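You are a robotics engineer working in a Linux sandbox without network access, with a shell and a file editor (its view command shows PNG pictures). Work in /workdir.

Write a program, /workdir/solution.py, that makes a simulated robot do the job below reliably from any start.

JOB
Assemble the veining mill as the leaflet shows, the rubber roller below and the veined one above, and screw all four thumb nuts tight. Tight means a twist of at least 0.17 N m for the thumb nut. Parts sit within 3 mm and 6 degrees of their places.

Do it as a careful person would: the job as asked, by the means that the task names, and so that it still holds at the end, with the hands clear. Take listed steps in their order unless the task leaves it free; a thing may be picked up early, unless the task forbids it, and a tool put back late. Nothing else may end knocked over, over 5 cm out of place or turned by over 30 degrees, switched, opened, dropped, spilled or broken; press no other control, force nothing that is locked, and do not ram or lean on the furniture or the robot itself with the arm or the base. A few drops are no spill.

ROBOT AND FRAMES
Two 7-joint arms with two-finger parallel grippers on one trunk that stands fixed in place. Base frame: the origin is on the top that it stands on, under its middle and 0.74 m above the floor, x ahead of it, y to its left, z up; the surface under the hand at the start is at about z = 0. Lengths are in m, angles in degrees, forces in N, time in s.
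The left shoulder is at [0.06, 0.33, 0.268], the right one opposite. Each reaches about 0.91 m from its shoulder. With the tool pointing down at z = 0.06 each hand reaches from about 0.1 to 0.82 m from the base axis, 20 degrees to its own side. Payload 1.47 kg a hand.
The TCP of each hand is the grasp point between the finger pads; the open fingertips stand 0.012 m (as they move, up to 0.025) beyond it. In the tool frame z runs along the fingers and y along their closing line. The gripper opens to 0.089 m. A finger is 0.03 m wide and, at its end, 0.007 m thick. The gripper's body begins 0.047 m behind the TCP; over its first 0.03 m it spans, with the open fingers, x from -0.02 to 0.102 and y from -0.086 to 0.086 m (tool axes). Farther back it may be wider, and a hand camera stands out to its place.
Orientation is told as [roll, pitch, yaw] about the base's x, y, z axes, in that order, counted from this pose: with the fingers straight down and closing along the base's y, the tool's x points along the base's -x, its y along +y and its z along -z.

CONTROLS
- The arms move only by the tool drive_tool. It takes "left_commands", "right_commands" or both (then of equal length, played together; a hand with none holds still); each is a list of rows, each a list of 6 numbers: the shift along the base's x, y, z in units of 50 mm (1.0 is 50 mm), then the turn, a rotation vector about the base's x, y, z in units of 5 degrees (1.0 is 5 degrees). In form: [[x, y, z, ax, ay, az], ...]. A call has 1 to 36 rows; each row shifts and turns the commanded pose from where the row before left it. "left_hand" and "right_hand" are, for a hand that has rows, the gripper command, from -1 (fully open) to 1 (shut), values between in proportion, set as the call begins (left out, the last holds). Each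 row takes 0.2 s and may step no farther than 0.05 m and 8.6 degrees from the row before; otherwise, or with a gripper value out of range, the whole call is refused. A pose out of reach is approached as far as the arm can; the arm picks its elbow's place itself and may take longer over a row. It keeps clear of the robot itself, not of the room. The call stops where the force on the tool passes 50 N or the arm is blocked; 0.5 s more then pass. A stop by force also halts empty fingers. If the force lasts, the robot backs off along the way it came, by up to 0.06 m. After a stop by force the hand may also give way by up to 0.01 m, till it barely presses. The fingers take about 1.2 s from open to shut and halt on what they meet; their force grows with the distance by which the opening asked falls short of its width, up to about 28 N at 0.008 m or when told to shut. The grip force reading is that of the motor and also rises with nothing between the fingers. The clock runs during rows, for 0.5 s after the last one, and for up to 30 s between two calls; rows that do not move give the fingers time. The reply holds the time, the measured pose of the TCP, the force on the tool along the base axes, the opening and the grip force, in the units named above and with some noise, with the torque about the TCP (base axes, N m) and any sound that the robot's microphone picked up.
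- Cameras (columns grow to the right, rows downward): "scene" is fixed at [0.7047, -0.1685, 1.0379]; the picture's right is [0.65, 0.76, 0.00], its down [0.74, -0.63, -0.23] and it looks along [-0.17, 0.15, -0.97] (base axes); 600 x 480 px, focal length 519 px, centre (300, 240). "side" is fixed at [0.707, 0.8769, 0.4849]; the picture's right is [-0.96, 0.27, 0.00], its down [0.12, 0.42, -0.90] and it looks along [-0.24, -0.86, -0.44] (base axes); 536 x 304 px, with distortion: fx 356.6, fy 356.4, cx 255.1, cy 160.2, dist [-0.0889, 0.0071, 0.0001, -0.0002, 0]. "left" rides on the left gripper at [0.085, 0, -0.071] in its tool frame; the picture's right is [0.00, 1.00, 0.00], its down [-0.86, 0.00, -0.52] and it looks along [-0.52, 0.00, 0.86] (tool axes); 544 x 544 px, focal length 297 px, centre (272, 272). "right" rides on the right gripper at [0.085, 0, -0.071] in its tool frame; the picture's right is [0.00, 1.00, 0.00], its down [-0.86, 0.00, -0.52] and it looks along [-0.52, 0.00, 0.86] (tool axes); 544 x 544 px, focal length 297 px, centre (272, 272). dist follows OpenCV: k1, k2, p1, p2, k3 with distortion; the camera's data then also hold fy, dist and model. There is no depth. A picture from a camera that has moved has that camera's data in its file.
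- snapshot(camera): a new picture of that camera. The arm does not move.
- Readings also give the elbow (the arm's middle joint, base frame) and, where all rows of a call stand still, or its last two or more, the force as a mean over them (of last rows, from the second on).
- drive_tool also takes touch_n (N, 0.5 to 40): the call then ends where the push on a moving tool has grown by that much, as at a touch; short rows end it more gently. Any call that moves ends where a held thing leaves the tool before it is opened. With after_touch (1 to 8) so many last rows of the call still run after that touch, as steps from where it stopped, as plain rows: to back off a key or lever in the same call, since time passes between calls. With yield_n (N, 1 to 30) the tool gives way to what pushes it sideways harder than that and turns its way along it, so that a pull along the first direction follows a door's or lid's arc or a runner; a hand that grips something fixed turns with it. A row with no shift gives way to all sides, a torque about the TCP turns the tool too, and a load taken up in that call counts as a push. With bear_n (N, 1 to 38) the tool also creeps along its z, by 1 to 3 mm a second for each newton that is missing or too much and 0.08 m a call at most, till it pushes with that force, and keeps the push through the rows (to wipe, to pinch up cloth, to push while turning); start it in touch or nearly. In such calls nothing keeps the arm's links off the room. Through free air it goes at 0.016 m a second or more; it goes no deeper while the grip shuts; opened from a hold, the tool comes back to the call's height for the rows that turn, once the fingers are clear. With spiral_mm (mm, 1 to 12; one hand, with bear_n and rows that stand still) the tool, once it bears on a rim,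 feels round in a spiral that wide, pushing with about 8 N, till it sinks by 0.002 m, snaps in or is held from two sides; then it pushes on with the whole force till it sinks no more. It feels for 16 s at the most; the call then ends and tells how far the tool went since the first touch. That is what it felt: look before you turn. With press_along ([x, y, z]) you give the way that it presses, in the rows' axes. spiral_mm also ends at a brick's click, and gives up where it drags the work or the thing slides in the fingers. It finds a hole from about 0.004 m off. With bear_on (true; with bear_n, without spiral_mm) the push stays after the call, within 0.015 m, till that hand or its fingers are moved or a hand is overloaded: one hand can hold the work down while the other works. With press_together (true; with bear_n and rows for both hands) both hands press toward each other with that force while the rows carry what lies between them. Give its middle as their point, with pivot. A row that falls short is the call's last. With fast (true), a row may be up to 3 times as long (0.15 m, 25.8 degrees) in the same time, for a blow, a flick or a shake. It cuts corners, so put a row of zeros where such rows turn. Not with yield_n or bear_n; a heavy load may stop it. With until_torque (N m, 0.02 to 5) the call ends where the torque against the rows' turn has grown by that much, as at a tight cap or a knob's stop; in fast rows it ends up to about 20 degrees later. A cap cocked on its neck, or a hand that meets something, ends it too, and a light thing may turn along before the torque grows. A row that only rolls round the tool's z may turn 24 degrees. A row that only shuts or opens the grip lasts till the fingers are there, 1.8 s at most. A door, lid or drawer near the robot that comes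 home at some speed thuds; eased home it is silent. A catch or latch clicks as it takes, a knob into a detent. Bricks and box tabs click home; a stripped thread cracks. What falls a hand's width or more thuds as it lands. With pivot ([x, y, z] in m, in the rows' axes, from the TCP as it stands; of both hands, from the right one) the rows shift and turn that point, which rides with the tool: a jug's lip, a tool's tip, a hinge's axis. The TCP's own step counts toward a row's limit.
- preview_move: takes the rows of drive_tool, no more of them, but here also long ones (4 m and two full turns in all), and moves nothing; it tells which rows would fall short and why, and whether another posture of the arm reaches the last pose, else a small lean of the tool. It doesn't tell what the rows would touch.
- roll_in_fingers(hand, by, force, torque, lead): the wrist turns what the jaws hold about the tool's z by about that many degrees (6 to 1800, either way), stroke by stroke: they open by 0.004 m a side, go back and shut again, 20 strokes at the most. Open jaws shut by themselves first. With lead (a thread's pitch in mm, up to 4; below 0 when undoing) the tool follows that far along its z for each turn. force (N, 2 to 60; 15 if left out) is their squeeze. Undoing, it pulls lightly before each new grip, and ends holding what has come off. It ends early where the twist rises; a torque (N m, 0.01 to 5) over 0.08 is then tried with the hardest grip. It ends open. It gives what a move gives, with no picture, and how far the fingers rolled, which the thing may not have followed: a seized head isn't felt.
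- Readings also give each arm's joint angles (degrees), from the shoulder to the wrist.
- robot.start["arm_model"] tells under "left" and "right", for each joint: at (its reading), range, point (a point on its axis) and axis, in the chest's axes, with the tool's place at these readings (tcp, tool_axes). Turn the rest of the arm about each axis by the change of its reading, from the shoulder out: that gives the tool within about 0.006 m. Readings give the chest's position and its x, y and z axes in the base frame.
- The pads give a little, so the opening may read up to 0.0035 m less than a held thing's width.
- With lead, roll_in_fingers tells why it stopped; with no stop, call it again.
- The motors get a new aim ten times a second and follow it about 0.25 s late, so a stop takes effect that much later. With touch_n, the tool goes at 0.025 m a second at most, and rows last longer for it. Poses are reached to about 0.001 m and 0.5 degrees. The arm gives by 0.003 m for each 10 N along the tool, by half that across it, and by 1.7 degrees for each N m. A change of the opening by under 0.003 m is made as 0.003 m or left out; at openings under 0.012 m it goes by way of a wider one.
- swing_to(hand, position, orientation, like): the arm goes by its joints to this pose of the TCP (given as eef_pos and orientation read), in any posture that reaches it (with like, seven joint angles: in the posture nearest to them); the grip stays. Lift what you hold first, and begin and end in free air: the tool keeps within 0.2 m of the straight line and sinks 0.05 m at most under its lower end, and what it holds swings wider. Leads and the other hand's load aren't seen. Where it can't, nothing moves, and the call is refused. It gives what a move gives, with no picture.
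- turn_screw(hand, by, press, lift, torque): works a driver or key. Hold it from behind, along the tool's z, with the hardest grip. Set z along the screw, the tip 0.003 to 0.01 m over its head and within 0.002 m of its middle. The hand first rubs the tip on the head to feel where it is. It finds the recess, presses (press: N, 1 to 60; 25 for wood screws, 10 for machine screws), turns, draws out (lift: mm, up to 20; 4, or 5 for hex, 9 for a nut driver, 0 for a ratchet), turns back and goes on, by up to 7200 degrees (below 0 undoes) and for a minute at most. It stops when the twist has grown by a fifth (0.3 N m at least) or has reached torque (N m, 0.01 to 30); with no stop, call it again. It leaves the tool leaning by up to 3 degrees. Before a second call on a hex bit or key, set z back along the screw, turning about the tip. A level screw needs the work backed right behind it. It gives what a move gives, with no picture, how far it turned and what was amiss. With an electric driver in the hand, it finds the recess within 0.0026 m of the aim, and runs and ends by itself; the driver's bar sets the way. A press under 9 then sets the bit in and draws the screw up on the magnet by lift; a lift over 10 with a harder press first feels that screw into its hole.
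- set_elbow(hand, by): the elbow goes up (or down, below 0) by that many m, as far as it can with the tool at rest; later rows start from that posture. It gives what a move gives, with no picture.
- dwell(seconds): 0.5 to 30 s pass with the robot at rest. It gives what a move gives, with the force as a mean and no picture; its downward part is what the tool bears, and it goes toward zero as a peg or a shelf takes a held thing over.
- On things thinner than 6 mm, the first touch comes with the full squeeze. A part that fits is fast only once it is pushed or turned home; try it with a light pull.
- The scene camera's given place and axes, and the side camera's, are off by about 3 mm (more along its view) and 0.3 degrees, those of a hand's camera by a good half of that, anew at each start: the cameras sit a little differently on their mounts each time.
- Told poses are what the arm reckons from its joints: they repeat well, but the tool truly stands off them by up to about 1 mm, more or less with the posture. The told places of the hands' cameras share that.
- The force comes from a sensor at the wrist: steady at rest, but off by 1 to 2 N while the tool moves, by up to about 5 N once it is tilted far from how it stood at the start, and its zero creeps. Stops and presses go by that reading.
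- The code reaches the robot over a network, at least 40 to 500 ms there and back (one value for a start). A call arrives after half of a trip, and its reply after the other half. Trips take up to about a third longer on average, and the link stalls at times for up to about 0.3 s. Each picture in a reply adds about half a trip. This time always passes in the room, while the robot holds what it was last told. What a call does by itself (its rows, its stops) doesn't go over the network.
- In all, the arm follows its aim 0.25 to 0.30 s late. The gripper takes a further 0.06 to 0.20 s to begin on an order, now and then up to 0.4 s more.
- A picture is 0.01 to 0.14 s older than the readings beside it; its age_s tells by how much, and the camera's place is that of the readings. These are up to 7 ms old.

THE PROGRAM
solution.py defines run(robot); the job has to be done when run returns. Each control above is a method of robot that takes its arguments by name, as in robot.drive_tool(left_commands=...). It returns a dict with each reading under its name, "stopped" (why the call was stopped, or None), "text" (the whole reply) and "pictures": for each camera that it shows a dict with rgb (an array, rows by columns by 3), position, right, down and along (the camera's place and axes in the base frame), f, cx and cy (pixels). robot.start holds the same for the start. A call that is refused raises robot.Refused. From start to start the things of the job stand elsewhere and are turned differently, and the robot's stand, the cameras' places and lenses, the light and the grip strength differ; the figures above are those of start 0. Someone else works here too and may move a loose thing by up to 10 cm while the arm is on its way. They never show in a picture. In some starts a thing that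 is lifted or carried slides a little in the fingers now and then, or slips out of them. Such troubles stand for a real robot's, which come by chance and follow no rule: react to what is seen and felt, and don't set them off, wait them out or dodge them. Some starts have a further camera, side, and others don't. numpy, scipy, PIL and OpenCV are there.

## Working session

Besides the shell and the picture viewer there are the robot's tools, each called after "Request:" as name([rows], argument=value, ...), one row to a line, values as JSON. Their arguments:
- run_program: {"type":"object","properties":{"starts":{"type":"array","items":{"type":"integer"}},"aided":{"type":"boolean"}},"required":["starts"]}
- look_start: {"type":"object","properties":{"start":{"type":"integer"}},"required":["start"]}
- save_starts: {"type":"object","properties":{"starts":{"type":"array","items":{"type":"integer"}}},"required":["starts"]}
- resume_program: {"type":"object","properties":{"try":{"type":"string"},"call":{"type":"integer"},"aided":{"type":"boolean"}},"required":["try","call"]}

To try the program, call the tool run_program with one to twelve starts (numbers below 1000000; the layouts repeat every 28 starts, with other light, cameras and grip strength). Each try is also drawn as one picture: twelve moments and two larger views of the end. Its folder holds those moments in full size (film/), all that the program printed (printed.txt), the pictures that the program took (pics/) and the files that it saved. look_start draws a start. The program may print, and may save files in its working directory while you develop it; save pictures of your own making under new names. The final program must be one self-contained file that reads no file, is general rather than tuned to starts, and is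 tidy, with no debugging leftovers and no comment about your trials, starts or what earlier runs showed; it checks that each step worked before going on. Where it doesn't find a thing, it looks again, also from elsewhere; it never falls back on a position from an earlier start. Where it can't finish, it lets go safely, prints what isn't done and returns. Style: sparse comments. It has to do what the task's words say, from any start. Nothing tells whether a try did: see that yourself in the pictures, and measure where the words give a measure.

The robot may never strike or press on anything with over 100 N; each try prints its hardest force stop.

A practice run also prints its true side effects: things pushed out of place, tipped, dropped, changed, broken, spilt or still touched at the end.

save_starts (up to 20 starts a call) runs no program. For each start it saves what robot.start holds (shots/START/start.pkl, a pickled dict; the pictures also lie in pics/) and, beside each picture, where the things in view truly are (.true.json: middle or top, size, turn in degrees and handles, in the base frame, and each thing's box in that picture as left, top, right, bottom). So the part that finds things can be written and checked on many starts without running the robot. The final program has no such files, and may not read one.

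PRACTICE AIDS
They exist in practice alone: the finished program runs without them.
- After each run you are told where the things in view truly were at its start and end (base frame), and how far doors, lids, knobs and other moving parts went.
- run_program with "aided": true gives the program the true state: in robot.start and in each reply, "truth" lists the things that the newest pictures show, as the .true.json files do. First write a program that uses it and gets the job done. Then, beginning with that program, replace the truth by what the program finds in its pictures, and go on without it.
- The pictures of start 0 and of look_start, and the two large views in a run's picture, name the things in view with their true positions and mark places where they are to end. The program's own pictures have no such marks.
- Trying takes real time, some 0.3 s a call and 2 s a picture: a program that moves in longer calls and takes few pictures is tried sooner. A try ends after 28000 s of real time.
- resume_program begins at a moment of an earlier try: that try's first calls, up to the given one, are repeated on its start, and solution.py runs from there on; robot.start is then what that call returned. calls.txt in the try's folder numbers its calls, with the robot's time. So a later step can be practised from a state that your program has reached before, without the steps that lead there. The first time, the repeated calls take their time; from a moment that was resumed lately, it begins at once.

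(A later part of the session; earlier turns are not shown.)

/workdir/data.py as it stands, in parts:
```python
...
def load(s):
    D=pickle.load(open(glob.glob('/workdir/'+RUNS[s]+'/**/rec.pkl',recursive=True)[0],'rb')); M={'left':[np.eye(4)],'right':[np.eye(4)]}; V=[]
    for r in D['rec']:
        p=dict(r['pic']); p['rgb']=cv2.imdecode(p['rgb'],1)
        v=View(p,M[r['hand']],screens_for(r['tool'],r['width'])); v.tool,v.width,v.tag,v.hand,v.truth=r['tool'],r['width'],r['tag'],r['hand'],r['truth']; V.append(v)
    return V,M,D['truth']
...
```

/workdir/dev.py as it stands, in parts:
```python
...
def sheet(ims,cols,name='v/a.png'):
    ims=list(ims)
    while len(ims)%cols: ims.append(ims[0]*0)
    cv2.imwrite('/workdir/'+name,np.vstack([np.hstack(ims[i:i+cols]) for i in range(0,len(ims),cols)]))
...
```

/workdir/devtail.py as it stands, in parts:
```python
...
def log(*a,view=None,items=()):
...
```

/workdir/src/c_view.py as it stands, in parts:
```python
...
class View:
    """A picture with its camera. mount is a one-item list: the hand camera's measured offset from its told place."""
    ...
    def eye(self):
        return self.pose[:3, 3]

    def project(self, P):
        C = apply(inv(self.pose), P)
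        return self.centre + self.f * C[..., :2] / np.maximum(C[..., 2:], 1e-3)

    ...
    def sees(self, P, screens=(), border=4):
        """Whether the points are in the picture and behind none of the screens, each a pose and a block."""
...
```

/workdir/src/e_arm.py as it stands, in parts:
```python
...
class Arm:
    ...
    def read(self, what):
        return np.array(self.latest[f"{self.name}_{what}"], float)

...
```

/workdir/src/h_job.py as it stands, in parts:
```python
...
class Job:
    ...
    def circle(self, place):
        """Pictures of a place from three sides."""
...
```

Request:
run_program(starts=[1,3,7,21])

```text
start 1: the program ran to its end; ended at 1194 s after 630 calls; force stops 0; side effects: pressed on wally- with the arm or base; picture: runs/019_start1/film.png
truly, at the start (base frame, m): feed plate middle [0.626, -0.137, 0.036], turned -62.0 degrees; bottom bearing middle [0.619, 0.334, 0.022], turned -180.0 degrees; middle bearing middle [0.523, 0.379, 0.03], turned 65.0 degrees; top bearing middle [0.346, 0.434, 0.017], turned -150.0 degrees; spring pad middle [0.382, 0.352, 0.015], turned -80.0 degrees; yoke bar middle [0.518, 0.048, 0.014], turned 172.0 degrees; feed plate middle [0.355, 0.265, 0.036], turned 115.0 degrees; bottom bearing middle [0.278, 0.266, 0.02], turned 136.0 degrees; middle bearing middle [0.275, 0.339, 0.026], turned 67.0 degrees; top bearing middle [0.611, 0.219, 0.02], turned 171.0 degrees; spring pad middle [0.451, 0.339, 0.015], turned 101.0 degrees; yoke bar middle [0.298, 0.437, 0.012], turned -12.0 degrees; rubber roller middle [0.535, -0.245, 0.033], turned 90.0 degrees; veined roller middle [0.373, -0.303, 0.033], turned 99.0 degrees; thumb nut middle [0.455, 0.444, 0.012],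 turned 176.0 degrees; thumb nut middle [0.645, 0.038, 0.009], turned 35.0 degrees
truly, at the end (base frame, m): feed plate middle [0.469, 0.02, 0.05], turned -90.0 degrees; bottom bearing middle [0.425, 0.078, 0.036], turned 90.0 degrees; middle bearing middle [0.425, -0.038, 0.07], turned 90.0 degrees; top bearing middle [0.346, 0.434, 0.017], turned -150.0 degrees; spring pad middle [0.382, 0.352, 0.015], turned -80.0 degrees; yoke bar middle [0.518, 0.048, 0.014], turned 172.0 degrees; feed plate middle [0.381, 0.02, 0.05], turned 91.0 degrees; bottom bearing middle [0.425, -0.039, 0.036], turned 90.0 degrees; middle bearing middle [0.275, 0.339, 0.026], turned 67.0 degrees; top bearing middle [0.611, 0.219, 0.02], turned 171.0 degrees; spring pad middle [0.451, 0.339, 0.015], turned 101.0 degrees; yoke bar middle [0.298, 0.437, 0.012], turned -12.0 degrees; rubber roller middle [0.426, 0.019, 0.049], turned 90.0 degrees; veined roller middle [0.373, -0.304, 0.033], turned 99.0 degrees; thumb nut middle [0.455, 0.444, 0.012], turned 176.0 degrees; thumb nut middle [0.645, 0.038, 0.009], turned 35.0 degrees
undone ['1 x middle bearing not fitted', '1 x veined roller not fitted', '2 x top bearing not fitted', '2 x spring pad not fitted', '2 x yoke bar not fitted', '4 x thumb nut not fitted']
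on.py", line 1479, in install
    raise Trouble(f"a {kind.name} could not be fitted: {reason}")
<run_path>.Trouble: a middle bearing could not be fitted: the arm did not get there (stopped (left hand): the arm was blocked (upper arm on something outside); the commanded pose is now the measured one)

start 3: the program ran to its end; ended at 829 s after 508 calls; force stops 0; side effects: none; picture: runs/019_start3/film.png
truly, at the start (base frame, m): feed plate middle [0.411, -0.114, 0.036], turned -24.0 degrees; bottom bearing middle [0.606, 0.391, 0.022], turned -27.0 degrees; middle bearing middle [0.524, 0.15, 0.03], turned -138.0 degrees; top bearing middle [0.634, 0.203, 0.02], turned -27.0 degrees; spring pad middle [0.497, 0.32, 0.015], turned 43.0 degrees; yoke bar middle [0.305, 0.296, 0.014], turned -73.0 degrees; feed plate middle [0.536, 0.392, 0.036], turned -49.0 degrees; bottom bearing middle [0.412, 0.388, 0.022], turned 36.0 degrees; middle bearing middle [0.537, 0.052, 0.03], turned -1.0 degrees; top bearing middle [0.399, 0.161, 0.02], turned -54.0 degrees; spring pad middle [0.445, 0.445, 0.008], turned 12.0 degrees; yoke bar middle [0.322, 0.403, 0.014], turned -30.0 degrees; rubber roller middle [0.594, -0.243, 0.029], turned 67.0 degrees; veined roller middle [0.428, -0.261, 0.033], turned 136.0 degrees; thumb nut middle [0.331, 0.174, 0.017], turned 51.0 degrees; thumb nut middle [0.451, 0.331, 0.017], turned -121.0 degrees
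truly, at the end (base frame, m): feed plate middle [0.469, 0.019, 0.05], turned 90.0 degrees; bottom bearing middle [0.425, -0.038, 0.036], turned -90.0 degrees; middle bearing middle [0.425, -0.039, 0.07], turned -90.0 degrees; top bearing middle [0.425, 0.078, 0.102], turned -90.0 degrees; spring pad middle [0.424, -0.039, 0.112], turned -61.0 degrees; yoke bar middle [0.305, 0.296, 0.014], turned -73.0 degrees; feed plate middle [0.381, 0.019, 0.05], turned -90.0 degrees; bottom bearing middle [0.425, 0.078, 0.036], turned -90.0 degrees; middle bearing middle [0.425, 0.078, 0.07], turned -90.0 degrees; top bearing middle [0.425, -0.039, 0.102], turned -90.0 degrees; spring pad middle [0.404, 0.382, 0.017], turned 13.0 degrees; yoke bar middle [0.322, 0.403, 0.014], turned -30.0 degrees; rubber roller middle [0.425, 0.02, 0.049], turned 90.0 degrees; veined roller middle [0.424, 0.032, 0.091], turned 90.0 degrees; thumb nut middle [0.331, 0.174, 0.017], turned 51.0 degrees; thumb nut middle [0.451, 0.331, 0.017], turned -121.0 degrees
undone ['1 x spring pad not fitted', '2 x yoke bar not fitted', '4 x thumb nut not fitted']
n _install(self,kind,seat)
                                                            ~~~~~~~~^^^^^^^^^^^^^^^^
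  File "solution.py", line 1479, in install
    raise Trouble(f"a {kind.name} could not be fitted: {reason}")
<run_path>.Trouble: a spring pad could not be fitted: it could not be gripped

start 7: the program ran to its end; ended at 888 s after 528 calls; force stops 0; side effects: none; picture: runs/019_start7/film.png
truly, at the start (base frame, m): feed plate middle [0.626, -0.023, 0.036], turned 104.0 degrees; bottom bearing middle [0.59, -0.123, 0.022], turned -52.0 degrees; middle bearing middle [0.535, -0.021, 0.03], turned 117.0 degrees; top bearing middle [0.579, 0.265, 0.02], turned -17.0 degrees; spring pad middle [0.31, 0.023, 0.015], turned -18.0 degrees; yoke bar middle [0.448, 0.376, 0.014], turned 178.0 degrees; feed plate middle [0.6, 0.063, 0.036], turned 167.0 degrees; bottom bearing middle [0.336, 0.239, 0.022], turned -52.0 degrees; middle bearing middle [0.547, 0.13, 0.03], turned -9.0 degrees; top bearing middle [0.486, 0.379, 0.02], turned -179.0 degrees; spring pad middle [0.632, 0.326, 0.015], turned 47.0 degrees; yoke bar middle [0.386, 0.441, 0.009], turned 37.0 degrees; rubber roller middle [0.486, -0.324, 0.029], turned -87.0 degrees; veined roller middle [0.415, -0.234, 0.043], turned 90.0 degrees; thumb nut middle [0.517, 0.187, 0.017], turned -138.0 degrees; thumb nut middle [0.448, 0.187, 0.017], turned -58.0 degrees
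truly, at the end (base frame, m): feed plate middle [0.381, 0.021, 0.05], turned 90.0 degrees; bottom bearing middle [0.425, -0.038, 0.036], turned -90.0 degrees; middle bearing middle [0.425, -0.037, 0.07], turned 90.0 degrees; top bearing middle [0.425, 0.079, 0.102], turned -90.0 degrees; spring pad middle [0.425, 0.079, 0.112], turned 0.0 degrees; yoke bar middle [0.424, -0.037, 0.124], turned -90.0 degrees; feed plate middle [0.469, 0.021, 0.05], turned 90.0 degrees; bottom bearing middle [0.425, 0.079, 0.036], turned -90.0 degrees; middle bearing middle [0.425, 0.079, 0.07], turned -90.0 degrees; top bearing middle [0.425, -0.037, 0.102], turned 90.0 degrees; spring pad middle [0.424, -0.037, 0.112], turned 46.0 degrees; yoke bar middle [0.425, 0.344, 0.018], turned 176.0 degrees; rubber roller middle [0.425, 0.021, 0.049], turned -90.0 degrees; veined roller middle [0.424, 0.033, 0.091], turned 90.0 degrees; thumb nut middle [0.517, 0.187, 0.017], turned -138.0 degrees; thumb nut middle [0.448, 0.187, 0.017], turned -58.0 degrees
undone ['1 x yoke bar not fitted', '4 x thumb nut not fitted']
urn _install(self,kind,seat)
                                                            ~~~~~~~~^^^^^^^^^^^^^^^^
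  File "solution.py", line 1479, in install
    raise Trouble(f"a {kind.name} could not be fitted: {reason}")
<run_path>.Trouble: a yoke bar could not be fitted: it could not be gripped

start 21: the program ran to its end; ended at 477 s after 213 calls; force stops 9, the hardest at 50 N; side effects: none; picture: runs/019_start21/film.png
truly, at the start (base frame, m): feed plate middle [0.541, -0.056, 0.036], turned 125.0 degrees; bottom bearing middle [0.382, -0.103, 0.022], turned -132.0 degrees; middle bearing middle [0.615, 0.055, 0.03], turned -34.0 degrees; top bearing middle [0.658, 0.374, 0.012], turned -143.0 degrees; spring pad middle [0.536, 0.383, 0.015], turned 150.0 degrees; yoke bar middle [0.289, 0.311, 0.014], turned 4.0 degrees; feed plate middle [0.544, 0.116, 0.036], turned 68.0 degrees; bottom bearing middle [0.642, -0.022, 0.02], turned -139.0 degrees; middle bearing middle [0.443, 0.365, 0.03], turned -174.0 degrees; top bearing middle [0.323, -0.027, 0.02], turned -164.0 degrees; spring pad middle [0.354, 0.13, 0.015], turned -23.0 degrees; yoke bar middle [0.483, 0.228, 0.014], turned 98.0 degrees; rubber roller middle [0.581, -0.245, 0.029], turned 167.0 degrees; veined roller middle [0.365, -0.262, 0.033], turned -167.0 degrees; thumb nut middle [0.327, 0.219, 0.017], turned 51.0 degrees; thumb nut middle [0.552, 0.313, 0.017], turned 103.0 degrees
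truly, at the end (base frame, m): feed plate middle [0.469, 0.02, 0.05], turned 90.0 degrees; bottom bearing middle [0.382, -0.103, 0.022], turned -132.0 degrees; middle bearing middle [0.615, 0.055, 0.03], turned -34.0 degrees; top bearing middle [0.658, 0.374, 0.012], turned -143.0 degrees; spring pad middle [0.536, 0.383, 0.015], turned 150.0 degrees; yoke bar middle [0.289, 0.311, 0.014], turned 4.0 degrees; feed plate middle [0.528, 0.129, 0.022], turned 79.0 degrees; bottom bearing middle [0.642, -0.022, 0.02], turned -139.0 degrees; middle bearing middle [0.443, 0.365, 0.03], turned -174.0 degrees; top bearing middle [0.323, -0.027, 0.02], turned -164.0 degrees; spring pad middle [0.354, 0.13, 0.015], turned -23.0 degrees; yoke bar middle [0.483, 0.228, 0.014], turned 98.0 degrees; rubber roller middle [0.583, -0.236, 0.029], turned 167.0 degrees; veined roller middle [0.365, -0.26, 0.033], turned -167.0 degrees; thumb nut middle [0.327, 0.219, 0.017], turned 51.0 degrees; thumb nut middle [0.552, 0.313, 0.017], turned 103.0 degrees
undone ['1 x feed plate not fitted', '2 x bottom bearing not fitted', '1 x rubber roller not fitted', '2 x middle bearing not fitted', '1 x veined roller not fitted', '2 x top bearing not fitted', '2 x spring pad not fitted', '2 x yoke bar not fitted', '4 x thumb nut not fitted']
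e Trouble(f"a {kind.name} could not be fitted: {reason}")
<run_path>.Trouble: a feed plate could not be fitted: the arm did not get there (stopped in row 4 (left hand): the force on the tool passed its limit at 50 N (the readings are from after the stop); the commanded pose is now the measured one)
```

```bash
cd /workdir; ls runs | tail -5
```

```text
018_start9
019_start1
019_start21
019_start3
019_start7
```

```bash
cd /workdir; cat > lg.sh <<'E'
# usage: lg.sh run [from] [to]
awk -v a=${2:-0} -v b=${3:-99999} '$1+0>=a && $1+0<=b' runs/$1/log.txt | grep -v -E " frame \[| found |^Trace|^  File|^    |^$" | sed -E 's/; the commanded pose is now the measured one//; s/\(the readings are from after the stop\)//; s/, /,/g; s/\.0([],])/\1/g; s/ +/ /g' | cut -c1-${W:-190}
E
grep found runs/019_start21/log.txt | cut -c13-80 | head -18; sh lg.sh 019_start21 60 140
```

```text
found veined roller [ 0.3658 -0.2633  0.0319] 5 0.48 True 
found rubber roller [ 0.5816 -0.2448  0.0291] 0 0.58 True 
found feed plate [ 0.5421 -0.0557  0.0355] 0 0.48 True 
found feed plate [0.5449 0.1162 0.0355] 0 0.48 True 
found middle bearing [0.6153 0.0553 0.03  ] 0 0.6 True 
found middle bearing [0.4433 0.3655 0.03  ] 0 0.58 True 
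found spring pad [0.3543 0.1301 0.0145] 0 0.73 True 
found spring pad [0.5364 0.3837 0.0145] 0 0.64 True 
found top bearing [ 0.3235 -0.0268  0.02  ] 0 0.56 True 
found top bearing [0.6532 0.3759 0.0108] 90 0.46 False 
found thumb nut [0.4707 0.2755 0.0165] 0 0.66 True 
found thumb nut [0.3276 0.2193 0.0165] 0 0.66 True 
found thumb nut [0.5076 0.427  0.0168] 4 0.63 False 
found thumb nut [0.5524 0.3135 0.0165] 0 0.62 True 
found bottom bearing [ 0.3827 -0.1031  0.022 ] 0 0.56 True 
found bottom bearing [ 0.6424 -0.0215  0.0203] 23 0.49 False 
found yoke bar [0.4836 0.2281 0.0135] 0 0.62 True 
found yoke bar [0.2893 0.3113 0.0135] 0 0.44 True 
 63 83.8 calib left [425.4,20.2,9,-0,0,89.9] [0.2,0.8,1.4,-0.2,-0.1,0] 0.5415268356339484 
 63 83.8 ===== feed plate [ 0. -44. 14.] 
 63 83.8 plan feed plate True ('right',1,0.074,[546.2,-52.8,68.8,180,5,34.9],[-0,-5,59.8,-180,5,-90],[474.4,20.1,82.3,180,5,-0.1]) 
 68 123.3 hover [-0.0003 0.0007 -0. ] 0.2 0.4 <o001>
 70 129.2 gripped 0.058 24.9 [-0.3,0.2,-0.8,-0,0.1,-0.2] [-0.3 0. 0.2] 
 74 134.4 in hand [-0,-0.3,0.2] [-3.39 0.16 1.95] 0.38 <o002>
 76 138.1 down True height 13.5 stop 0.0 [-0.9 0.3] [-1.1 0. 0.1] 
 78 140.6 down True height 13.0 stop 0.0 [-0.2 -0.2] [-0.8 -0.6 0.2] 
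 80 143.1 down True height 12.7 stop 0.0 [-0.3 -0.2] [-0.9 -0.5 0.4] 
 82 146.5 down False height -1.0 stop 0.0 [-0.4 0. ] [-0.9 -0.4 2.5] 
 85 148.8 seated [0.2,-0.7,-0.3,-0.1,0.2,-0] 0.7 <o003>
 85 148.8 ===== feed plate [ 0. 44. 14.] 
 85 148.8 plan feed plate True ('left',1,0.074,[540.3,118,68.8,-180,-5,-21.9],[0,5,59.8,-180,-5,-90],[376.4,20.2,82.3,180,-5,-0.1]) 
 90 158.2 hover [-0.0009 -0. -0. ] 0.3 0.35 <o004>
 92 163.9 gripped 0.058 24.6 [-0.2,-0.3,0,0,0.1,-0.2] [-0.1 0.1 0. ] 
 93 165.6 STOP stopped in row 4 (left hand): the held thing left the tool 
 93 165.6 carry stopped in row 4 (left hand): the held thing left the tool [539,118.2,214.2,180,-5.1,-21.5] 0.0208 
 93 165.6 trouble the arm was stopped on its way 
 104 180.5 inspect feed plate [0.5296 0.1288 0.0213] 70 0.43 
 104 180.5 plan feed plate True ('left',15.1,0.068,[508.5,133,38.3,-179.8,-60.4,-11.3],[-0,-8.8,52.4,-180,10,-90],[372.6,20.2,74.9,-180,10,179.9]) 
 107 197.9 STOP stopped in row 4 (left hand): the force on the tool passed its limit at 50 N 
 107 197.9 trouble the arm did not get there (stopped in row 4 (left hand): the force on the tool passed its limit at 50 N ) 
 117 214.3 inspect feed plate [0.5295 0.1289 0.0217] 70 0.41 
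 117 214.3 plan feed plate True ('left',15,0.068,[508.5,133,38.7,-179.8,-60.3,-11.3],[-0,-8.8,52.4,-180,10,-90],[372.6,20.2,74.9,-180,10,179.9]) 
 120 231.4 STOP stopped in row 4 (left hand): the force on the tool passed its limit at 50 N 
 120 231.4 trouble the arm did not get there (stopped in row 4 (left hand): the force on the tool passed its limit at 50 N ) 
 130 248.0 inspect feed plate [0.5294 0.129 0.0219] 71 0.34 
 130 248.0 plan feed plate True ('left',15.9,0.068,[510.1,132.8,42.3,179.7,-60.7,-10.5],[-0,-12.8,51.7,-180,10,-90],[368.7,20.2,74.2,-180,10,179.9]) 
 133 266.8 STOP stopped in row 4 (left hand): the force on the tool passed its limit at 50 N 
 133 266.8 trouble the arm did not get there (stopped in row 4 (left hand): the force on the tool passed its limit at 50 N ) 
```

View /workdir/runs/019_start21/film.png

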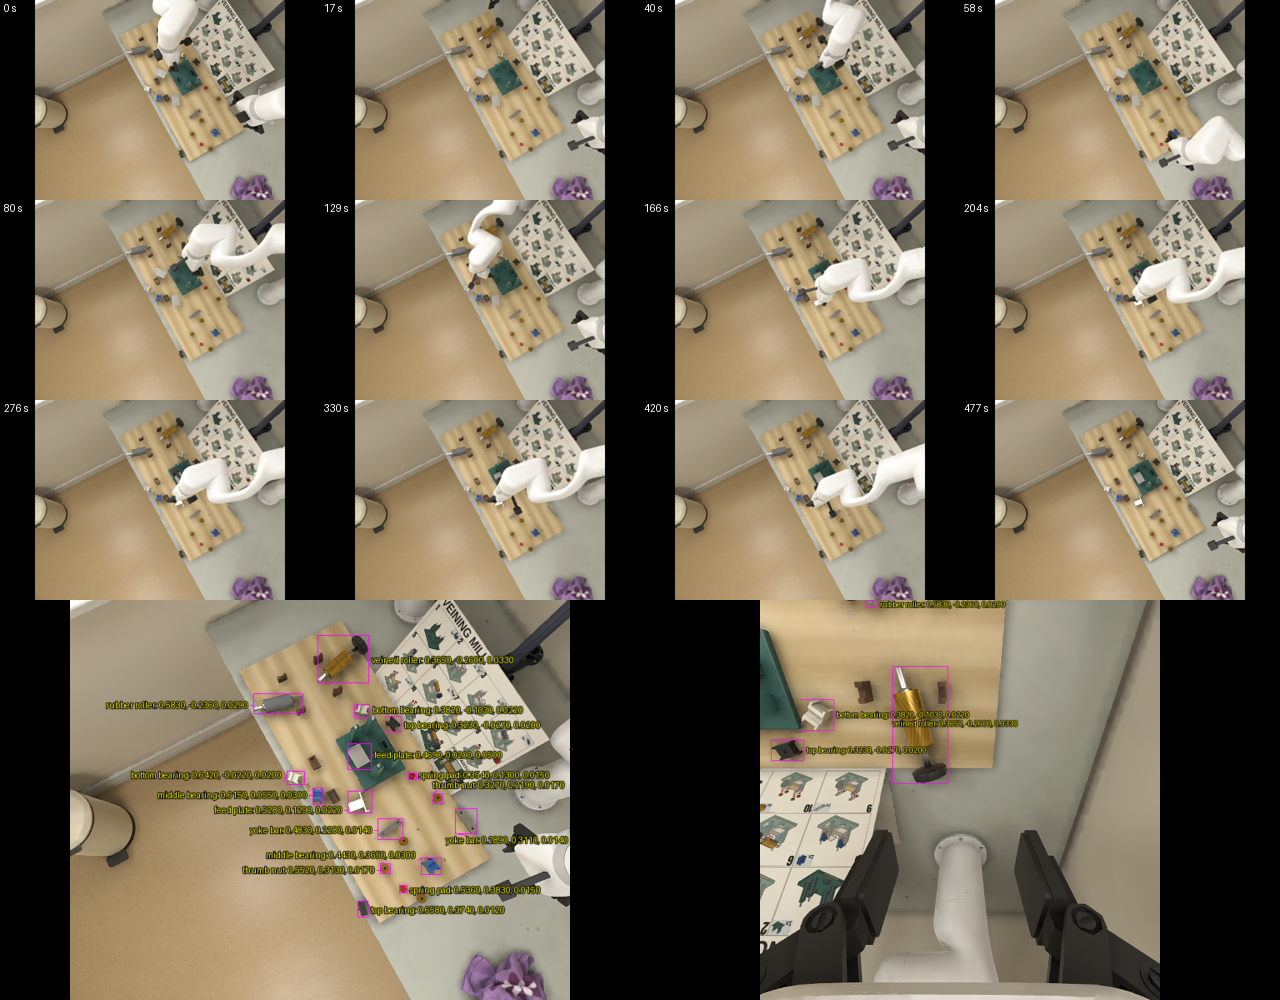

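```bash
cd /workdir; W=170 sh lg.sh 019_start1 60 330 | grep -v -E "gripped|seated \[" | head -75
```

```text
 63 76.8 calib left [425.8,19.5,9,-0,0,90] [-2.2,1.6,-2.8,-0.2,0.1,-0.5] 0.5379133548297461 
 63 76.8 ===== feed plate [ 0. -44. 14.] 
 63 76.8 plan feed plate True ('right',1,0.074,[630.2,-135.7,68.8,-180,5,27.3],[-0,-5,59.8,-180,5,-90],[474.8,19.5,82.3,180,5,0]) 
 68 115.0 hover [-0.0001 0.0007 -0. ] 0.6 0.41 <o001>
 74 125.4 in hand [0.1,0.3,-0.2] [ 0.9 -0.26 1.68] 0.43 <o002>
 76 130.0 down False height 0.6 stop 0.0 [1.7 0.3] [2.7 0. 2.4] 
 79 132.7 ===== feed plate [ 0. 44. 14.] 
 79 132.7 plan feed plate True ('left',0.9,0.074,[350.9,262.7,68.8,180,-5,24.8],[0,5,59.8,-180,-5,-90],[376.8,19.4,82.3,180,-5,0]) 
 84 139.9 hover [-0.0001 0.0001 -0. ] 0.6 0.38 <o004>
 87 147.4 STOP stopped in row 4 (left hand): the held thing left the tool 
 87 147.4 carry stopped in row 4 (left hand): the held thing left the tool [350.7,263,213.7,179.9,-5.1,25.2] 0.0187 
 87 147.4 trouble the arm was stopped on its way 
 104 190.6 inspect feed plate [0.3209 0.2366 0.022 ] 74 0.34 
 104 190.6 plan feed plate False None 
 104 190.6 detour bottom bearing 1 ('left',15.3,[283.6,284.7,46,160.5,23.7,38.6],[428.7,286.4,44.3,180,40,16.7]) 
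 108 202.6 hover [-0.0004 0.0006 0. ] 0.3 0.59 <o005>
 114 212.5 in hand [0.2,5.1,-0.2] [-0.42 -0.11 1.99] 0.21 <o006>
 115 215.9 stand True [0.6,-0,0.4,-0,-0.1,0.1] [ 0.2 -0.9 1.9] 
 117 218.2 plan feed plate False None 
 117 218.2 detour feed plate 4 ('left',3,[305.1,225.6,46,-179.8,6.1,34.6],[345.1,165.2,46.7,180,-10,34.6]) 
 121 223.7 hover [0.0007 0.0004 0. ] 1.1 0.32 <o007>
 127 233.4 in hand [-0,-4,0.2] [-1.02 -0.14 0.8 ] 0.34 <o008>
 128 236.8 stand True [-0.2,0.1,0.3,0.1,-0.3,-0.1] [-0.1 1. 0.3] 
 138 251.9 inspect feed plate [0.3732 0.184 0.0223] 70 0.45 
 138 251.9 plan feed plate False ('left',4.1,0.074,[350.4,168.3,44,180,-40.4,34.7],[-0,-11.2,59.8,-180,30,-90],[374.9,185.8,68.8,180,30,34.7]) 
 142 266.7 hover [-0.0023 -0.0011 -0. ] 0.0 0.35 <o009>
 148 278.3 in hand [0.3,-0.5,-0.5] [-1.49 -0.42 2.79] 0.24 <o010>
 149 281.5 stand True [-0.5,-0.2,0.1,0.2,-0,0.1] [0.4 0.1 0.8] 
 159 296.2 inspect feed plate [0.3644 0.1777 0.0355] 2 0.39 
 159 296.2 plan feed plate True ('left',1.3,0.074,[360.3,174.8,68.8,180,5,-145.1],[0,5,59.8,180,5,90],[376.8,19.4,82.3,-180,5,-180]) 
 163 307.9 hover [-0.0007 -0.0004 -0. ] 0.2 0.47 <o011>
 169 317.7 in hand [0,-0.7,-0.2] [-1.27 -0.14 0.54] 0.53 <o012>
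 171 322.4 down True height 0.5 stop 0.0 [-0.3 -0.2] [0.4 0.7 0.2] 
 174 324.9 ===== bottom bearing [-58. 0. 14.] 
 174 324.9 plan bottom bearing True ('left',8.7,0.04,[619.6,334.3,50,-180,-0,90.5],[0,0,41,180,0,90],[425.8,-38.5,97.9,180,-0,0]) 
 178 335.1 hover [-0.0004 0.0001 -0. ] 0.3 0.55 <o014>
 181 341.6 STOP stopped in row 4 (left hand): the held thing left the tool 
 181 341.6 carry stopped in row 4 (left hand): the held thing left the tool [617.9,334.7,191.2,-179.9,-0.1,90.7] 0.0 
 181 341.6 trouble the arm was stopped on its way 
 190 356.9 inspect bottom bearing [0.4061 0.2793 0.0226] 0 0.61 
 190 356.9 plan bottom bearing True ('left',8.7,0.04,[406.1,279.3,50,-180,-0,15.3],[-0,-0,41,-180,0,-90],[425.8,-38.5,97.9,180,-0,0]) 
 194 368.3 hover [-0. 0. 0.] 0.1 0.58 <o015>
 200 377.6 in hand [0.1,0.8,0] [-0.36 -0.1 -0.01] 0.62 <o016>
 202 384.4 down False height 33.7 stop 34.5 [-0.1 0.8] [0.5 1. 0.3] 
 213 398.8 seated again [-0.3,-0.9,0.3,0.1,0.8,-0.2] [0.61,0.61,0.59,0.59,0.18,0.02,0.07,0.06,0.07,-0.15,-0.24,-0.24,-0.27,-0.31,-0.3,-0.28,-0.28,-0.32,-0.35,-0.3,-0.27,-
 213 398.8 ===== bottom bearing [58. 0. 14.] 
 221 414.1 inspect bottom bearing [0.6075 0.3335 0.0214] 1 0.54 
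 221 414.1 plan bottom bearing True ('left',8.7,0.04,[607.5,333.5,50,180,-0,88.2],[-0,-0,41,-180,0,-90],[425.8,77.5,97.9,180,-0,0]) 
 225 424.8 hover [ 0.0004 -0.0004 -0. ] 0.1 0.61 <o019>
 231 435.5 in hand [0.2,1.1,-0.1] [ 0.34 -0.21 0.75] 0.54 <o020>
 233 442.2 down False height 33.6 stop 34.5 [0.2 0.4] [2. 3.5 1.5] 
 236 444.3 ===== rubber roller [ 0. 0. 40.] 
 236 444.3 plan rubber roller True ('right',7.1,0.056,[534.4,-245.7,53.5,180,0.3,90.1],[0,-0,20.1,180,0,-0],[425.8,19.5,96.5,180,0,90]) 
 241 453.6 hover [ 0. 0.0004 -0. ] 0.1 0.43 <o022>
 247 464.0 in hand [0,0.5,0] [ 0.83 -0.28 0.58] 0.53 <o023>
 249 470.0 down False height 27.5 stop 27.9 [-0. -0.1] [-0.1 0.5 -2.3] 
 252 472.1 ===== middle bearing [-58. 0. 40.] 
 252 472.1 plan middle bearing True ('left',0.2,0.04,[522.8,379.7,63,180,-0,-25.1],[-0,-0,54,-180,0,-90],[425.8,-38.5,102.5,180,-0,0]) 
 257 480.5 hover [ 0.0003 -0.0005 -0. ] 0.1 0.62 <o025>
 263 491.0 in hand [0.1,0.9,-0.2] [-1.09 -0.24 0.93] 0.61 <o026>
 265 494.7 down True height 67.8 stop 0.0 [1. 0.4] [-0.3 1.3 0. ] 
 267 497.2 down True height 68.4 stop 0.0 [ 0.4 -0.4] [-0.3 0.7 0.5] 
 269 499.8 down True height 69.2 stop 0.0 [ 0.6 -0.4] [-0.3 0.9 0.2] 
 271 502.3 down True height 69.8 stop 0.0 [ 0.7 -0.6] [-0.2 1.1 0.4] 
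 273 509.2 down True height 1.1 stop 0.0 [1.1 0.8] [0.8 1.8 0.2] 
 276 511.6 ===== middle bearing [58. 0. 40.] 
 278 517.1 STOP stopped (left hand): the arm was blocked (upper arm on something outside) 
 278 517.1 trouble the arm did not get there (stopped (left hand): the arm was blocked (upper arm on something outside)) 
 317 594.8 STOP stopped (left hand): the arm was blocked (upper arm on something outside) 
 317 594.8 trouble the arm did not get there (stopped (left hand): the arm was blocked (upper arm on something outside)) 
```

View /workdir/runs/019_start1/film.png

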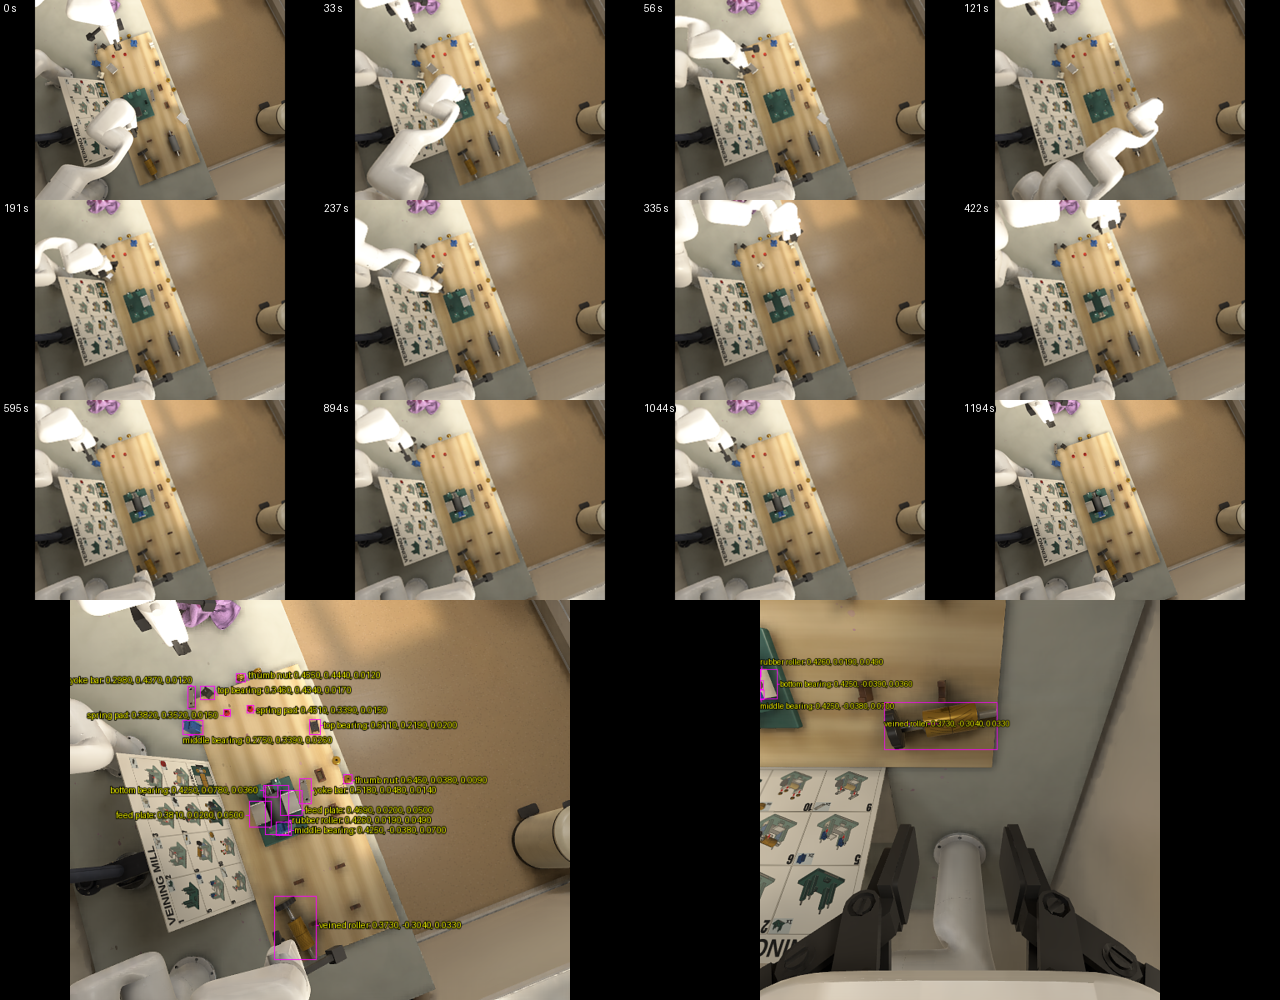

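```bash
cd /workdir; W=200 sh lg.sh 019_start3 60 | awk '/===== spring pad \[58/{f=1} f' | head -16; echo; W=200 sh lg.sh 019_start7 60 | awk '/===== yoke bar \[ *58/{f=1} f' | head -16; cat > /tmp/t.py <<'E'
exec(open('/workdir/dev.py').read())
ims=[]
for s in range(0,38):
    st=pickle.load(open(f'/workdir/shots/{s}/start.pkl','rb'))
    for cam in('scene','side'):
        if cam not in st['pictures']: continue
        v=View(st['pictures'][cam],[np.eye(4)])
        if v.sees(np.array([[-0.3,y,0] for y in (-0.4,-0.2,0.2,0.4)])).sum()>=2 and len(ims)<4 and s not in (2,3):
            im=v.rgb[:,:,::-1].copy()
            for x in (-0.1,-0.2,-0.3):
                for q in v.project(np.array([[x,y,0] for y in np.arange(-0.6,0.7,0.03)])): cv2.circle(im,tuple(int(a) for a in q),1,(0,0,255),-1)
            ims.append(cv2.resize(im,(700,int(700*im.shape[0]/im.shape[1])))); ims[-1]=np.vstack([ims[-1],np.zeros((600,700,3),np.uint8)])[:480]; print(s,cam)
sheet(ims,2)
E
OMP_NUM_THREADS=1 python /tmp/t.py
```

```text
 296 489.1 ===== spring pad [58. 0. 98.] 
 304 502.3 inspect spring pad [0.4452 0.4435 0.0078] 89 0.72 
 304 502.3 plan spring pad False None 
 304 502.3 detour spring pad 4 ('left',1.4,[443.7,451.1,28.4,180,-0.9,101],[403.8,386.7,38.1,180,0,101]) 
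 308 507.6 hover [ 0.0009 -0. -0. ] 0.7 0.75 <o035>
 310 512.7 gripped 0.0167 22.1 [0.3,0.4,0.1,0.1,-0.2,-0.1] [-0.2 -0.2 -0.2] 
 314 516.7 in hand [-0,1.8,-0] [-1.05 -0.41 1.92] 0.79 <o036>
 315 519.8 stand False [-0.1,0.1,2.6,-0.2,-0.2,0.1] [-0.3 0.1 -0.1] 
 325 536.3 inspect spring pad [0.4052 0.3808 0.0171] 89 0.7 
 325 536.3 plan spring pad False None 
 325 536.3 detour spring pad 4 ('left',0.5,[405.3,380.5,36.1,180,-0.9,101.1],[405.3,378.8,36.6,-180,0,101.1]) 
 329 541.8 hover [ 0.0006 0.0001 -0. ] 0.7 0.71 <o037>
 331 547.0 gripped 0.0167 22.0 [0.1,0.1,-0.7,0.2,-0.1,-0.1] [-0.3 -0.1 -0.2] 
 335 550.6 in hand [-0,2.1,-0] [-1.27 -0.36 1.8 ] 0.76 <o038>
 336 554.2 stand True [-0.1,0,2.8,-0,0.2,0.1] [0.2 0.1 0.4] 
 346 570.6 inspect spring pad [0.4054 0.3803 0.0176] 89 0.75 

 316 524.4 ===== yoke bar [ 58. 0. 110.] 
 324 537.4 inspect yoke bar [0.3857 0.4413 0.0088] 89 0.43 
 324 537.4 plan yoke bar False None 
 324 537.4 detour yoke bar 4 ('left',4.1,[386.2,449.1,21.5,179.6,1,-92.8],[424.9,348.7,30.6,-180,0,-92.7]) 
 328 547.4 hover [-0.0007 -0.0002 -0. ] 0.1 0.37 <o043>
 330 553.0 gripped 0.072 22.0 [-0.7,-0.2,0.3,0,-0,-0.1] [ 0. -0.5 0.6] 
 334 558.8 in hand [0.2,-1.5,-0.2] [-1.17 0.71 1. ] 0.3 <o044>
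 335 561.8 stand True [-0.4,-0.5,-0.2,-0.2,0.1,0.2] [-0.3 -0.5 0.7] 
 345 574.3 inspect yoke bar [0.4252 0.3409 0.018 ] 89 0.43 
 345 574.3 plan yoke bar False None 
 345 574.3 detour yoke bar 4 ('left',3,[425.2,340.8,30.6,-180,-0.6,86.9],[424.5,340.7,30.6,180,0,86.9]) 
 349 581.4 hover [-0.0007 0.0004 -0. ] 0.0 0.33 <o045>
 351 587.0 gripped 0.072 21.6 [0.4,0.5,-0.1,-0.1,0.1,-0.1] [-0.4 -0.6 0.7] 
 355 590.6 in hand [0.1,1.5,0] [-4.14 0.66 2.38] 0.25 <o046>
 356 594.0 stand True [0.6,0.9,2,-0,0,-0] [ 0. -0.7 -0.1] 
 366 610.2 inspect yoke bar [0.4243 0.3445 0.018 ] 90 0.41 
0 side
1 side
4 side
5 side
```

View /workdir/v/a.png

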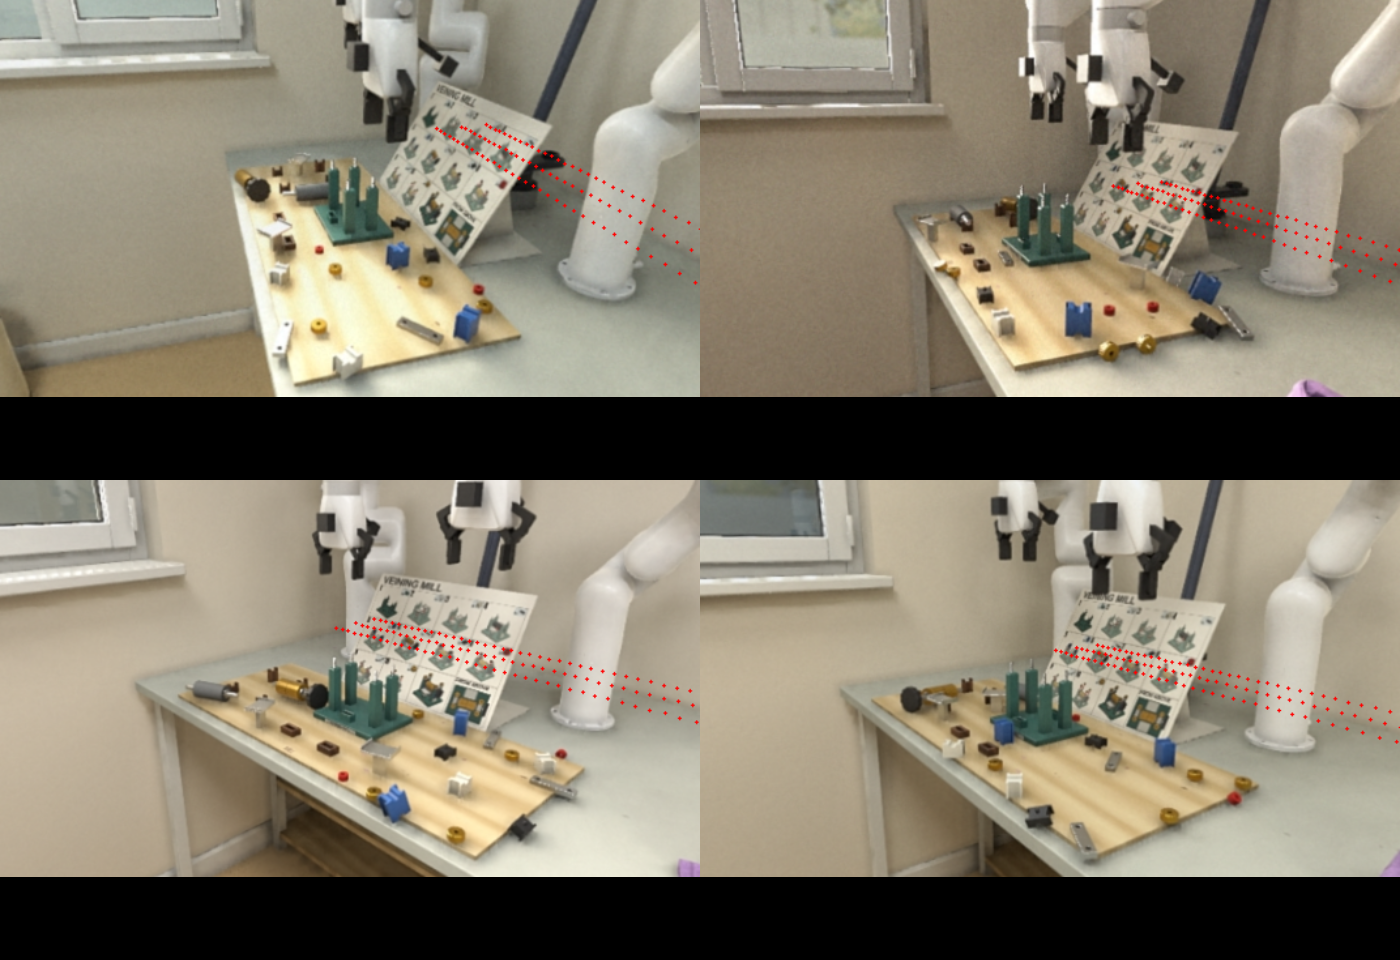

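```bash
cd /workdir; for r in 019_start3 019_start7; do sh lg.sh $r 60 320 | grep -E "=====|in hand|down|trouble|SOUND|seated again|touch" | cut -d' ' -f4- | sed 's/===== \([a-z]*\) \([a-z]*\).*/\n\1:/; s/in hand//; s/<o/</; s/down \(.\)[a-z]* height/ D\1/; s/stop [0-9.]* \(\[[^]]*\]\).*/\1/' | tr -d '\r' | awk 'BEGIN{ORS=" "} /^$/{print "\n"; next} {print}' | cut -c1-230; done; python - <<'E'
import cv2,numpy as np
L=[('019_start21',1),('019_start21',2),('019_start1',2),('019_start1',12),('019_start3',2),('019_start7',2),('019_start1',6),('019_start1',10)]
ims=[cv2.imread(f'runs/{r}/o{n:03d}.jpg') for r,n in L]
cv2.imwrite('v/a.png',np.vstack([np.hstack(ims[k:k+4]) for k in (0,4)]))
E
```

```text
 feed:  [-0,-0.5,-0.2] [ 0.66 -0.46 0.88] 0.21 <002>  DT 17.4 [ 0.1 -0.1]  DT 17.5 [-0.3 0. ]  DT 17.6 [-0. -0.3]  DT 17.6 [-0.9 -0.3]  DT 17.4 [0.1 0.1]  DT 17.6 [-0.6 0. ]  DT 17.6 [0.2 0.1]  DT 17.3 [-0.5 0. ]  DT 17.5 [-0.1 -0
 feed:  [0,1.8,-0.1] [ 1.19 -0.46 1.2 ] 0.35 <005>  DT 16.9 [ 0.1 -0.9]  DT 16.9 [0.1 0. ]  DT 15.4 [0.4 0.6]  DT 1.3 [0.6 0.1] 
 bottom:  [0.2,-0,-0] [ 0.66 -0.35 0.41] 0.67 <008>  DF 34.0 [0.7 0.4] 
 bottom:  [0.2,-0.1,-0.1] [ 0.15 -0.35 0.75] 0.61 <011>  DF 35.1 [0.6 0.6] seated again [-0.9,-0.2,-0.6,0.1,0.2,-0.5] [0.71,0.71,0.72,0.72,0.46,0.09,0.09,0.09,0.08,-0.16,-0.21,-0.21,-0.22,-0.31,-0.28,-0.28,-0.27,-0.29,-0.28,-0.29,
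 rubber:  [0,0.6,0] [ 0.88 -0.28 0.6 ] 0.58 <015>  DF 27.9 [ 0.1 -0.5] 
 middle:  [-0.1,0.4,-0.1] [-0.56 -0.38 0.81] 0.7 <018>  DF 0.8 stop -0.0 [0.4 0.4] [-1.5 3.8 3.5]  
 middle:  [0.2,-0.3,-0] [-0.02 -0.39 0.26] 0.71 <021>  DF 0.3 [0.3 0.6] 
 veined:  [0,-0.3,-0.3] [ 0.64 -0.35 1.01] 0.51 <024>  DT 1.0 [-0.1 0.9] 
 top:  [0,0.6,-0.2] [-0.64 -0.4 0.82] 0.68 <027>  DF 14.5 [0.4 0.8] 
 top:  [0,0.3,-0.2] [ 0.16 -0.39 0.9 ] 0.57 <030>  DF 21.8 [0.8 0.8] 
 spring:  [-0,-2.1,0] [-0.12 -0.41 0.71] 0.73 <033>  DT 5.8 [-0.1 0. ]  DT 5.7 [-0.6 -0.2]  DT 5.7 [0.2 0.1]  DT 5.6 [-0.2 -0.2]  DT 5.9 [ 0. -0.4]  DT 6.8 [-0.2 -0.4]  DF 0.4 [ 0. -0.8] 
 spring:  [-0,1.8,-0] [-1.05 -0.41 1.92] 0.79 <036> 

 feed:  [-0.1,0.7,0] [-0.99 1.04 1.17] 0.34 <002>  DF 0.7 stop -0.0 [ 1.8 -1.3] [ 2.6 -1.3 2. ]  
 feed:  [-0.1,-0,-0.1] [-0.58 1.06 1.06] 0.54 <005>  DT 0.6 stop -0.0 [ 0.1 -0.4] [-0.4 -0.8 0.6]  
 bottom:  [-0.2,-0.1,0.1] [-2.04 0.68 0.26] 0.61 <008>  DT 94.0 [-0.2 -0.2]  DT 94.2 [0.1 0. ]  DT 96.6 [ 0.3 -0.2]  DF 34.2 [ 0.3 -0.2] 
 bottom:  [-0.1,0.5,-0.1] [-0.07 1.26 -0.24] 0.54 <011>  DF 35.4 [ 0.6 -1.3] seated again [0.5,-0.1,1.7,0,-0.5,0.3] [0.43,0.43,0.42,0.42,0.41,-0.04,-0.05,-0.05,-0.05,-0.21,-0.28,-0.28,-0.28,-0.33,-0.3,-0.3,-0.28,-0.33,-0.34,-0.31,
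 rubber: trouble the part is not where it was   [0,0,0] [-1.41 0.61 0.17] 0.58 <016>  DF 28.1 [0.2 0.7] 
 middle:  [0.1,0.8,-0.1] [-0.55 1.05 1.02] 0.57 <019>  DF 0.8 stop -0.0 [ 1.2 -1.7] [ 2.1 -3.7 1.9]  
 middle:  [0.1,0.7,-0.1] [-1.39 1.05 1.02] 0.56 <022>  DF 0.8 stop -0.0 [ 0.7 -1.5] [ 0.4 -2.5 3.7]  
 veined:  [0,-0.1,-0] [-0.93 0.62 -0.38] 0.6 <025>  DT -0.0 [-0.5 -0.5] 
 top: trouble the fingers missed the part   [-0,1.7,0] [-1.67 1.08 0.81] 0.53 <029>  DT 23.9 [ 0.9 -1.5]  DF 15.4 [ 0.4 -0.6] 
 top:  [0.1,1.8,-0.2] [-1.07 1.15 0.91] 0.49 <032>  DF 23.1 [ 1.6 -1.3] 
 spring:  [0,-0.4,-0] [-0.75 1.1 1.22] 0.66 <035>  DT 1.2 [ 0.8 -2. ] 
 spring:  [0,-0.5,0] [0.67 1.02 0.84] 0.7 <038>  DF 3.5 [ 0.3 -1.7] 
 yoke:  [-0,-0.5,-0] [0.31 1.16 0.78] 0.47 <041>  DF 0.1 [ 0.1 -1.2] 
 yoke: 
```

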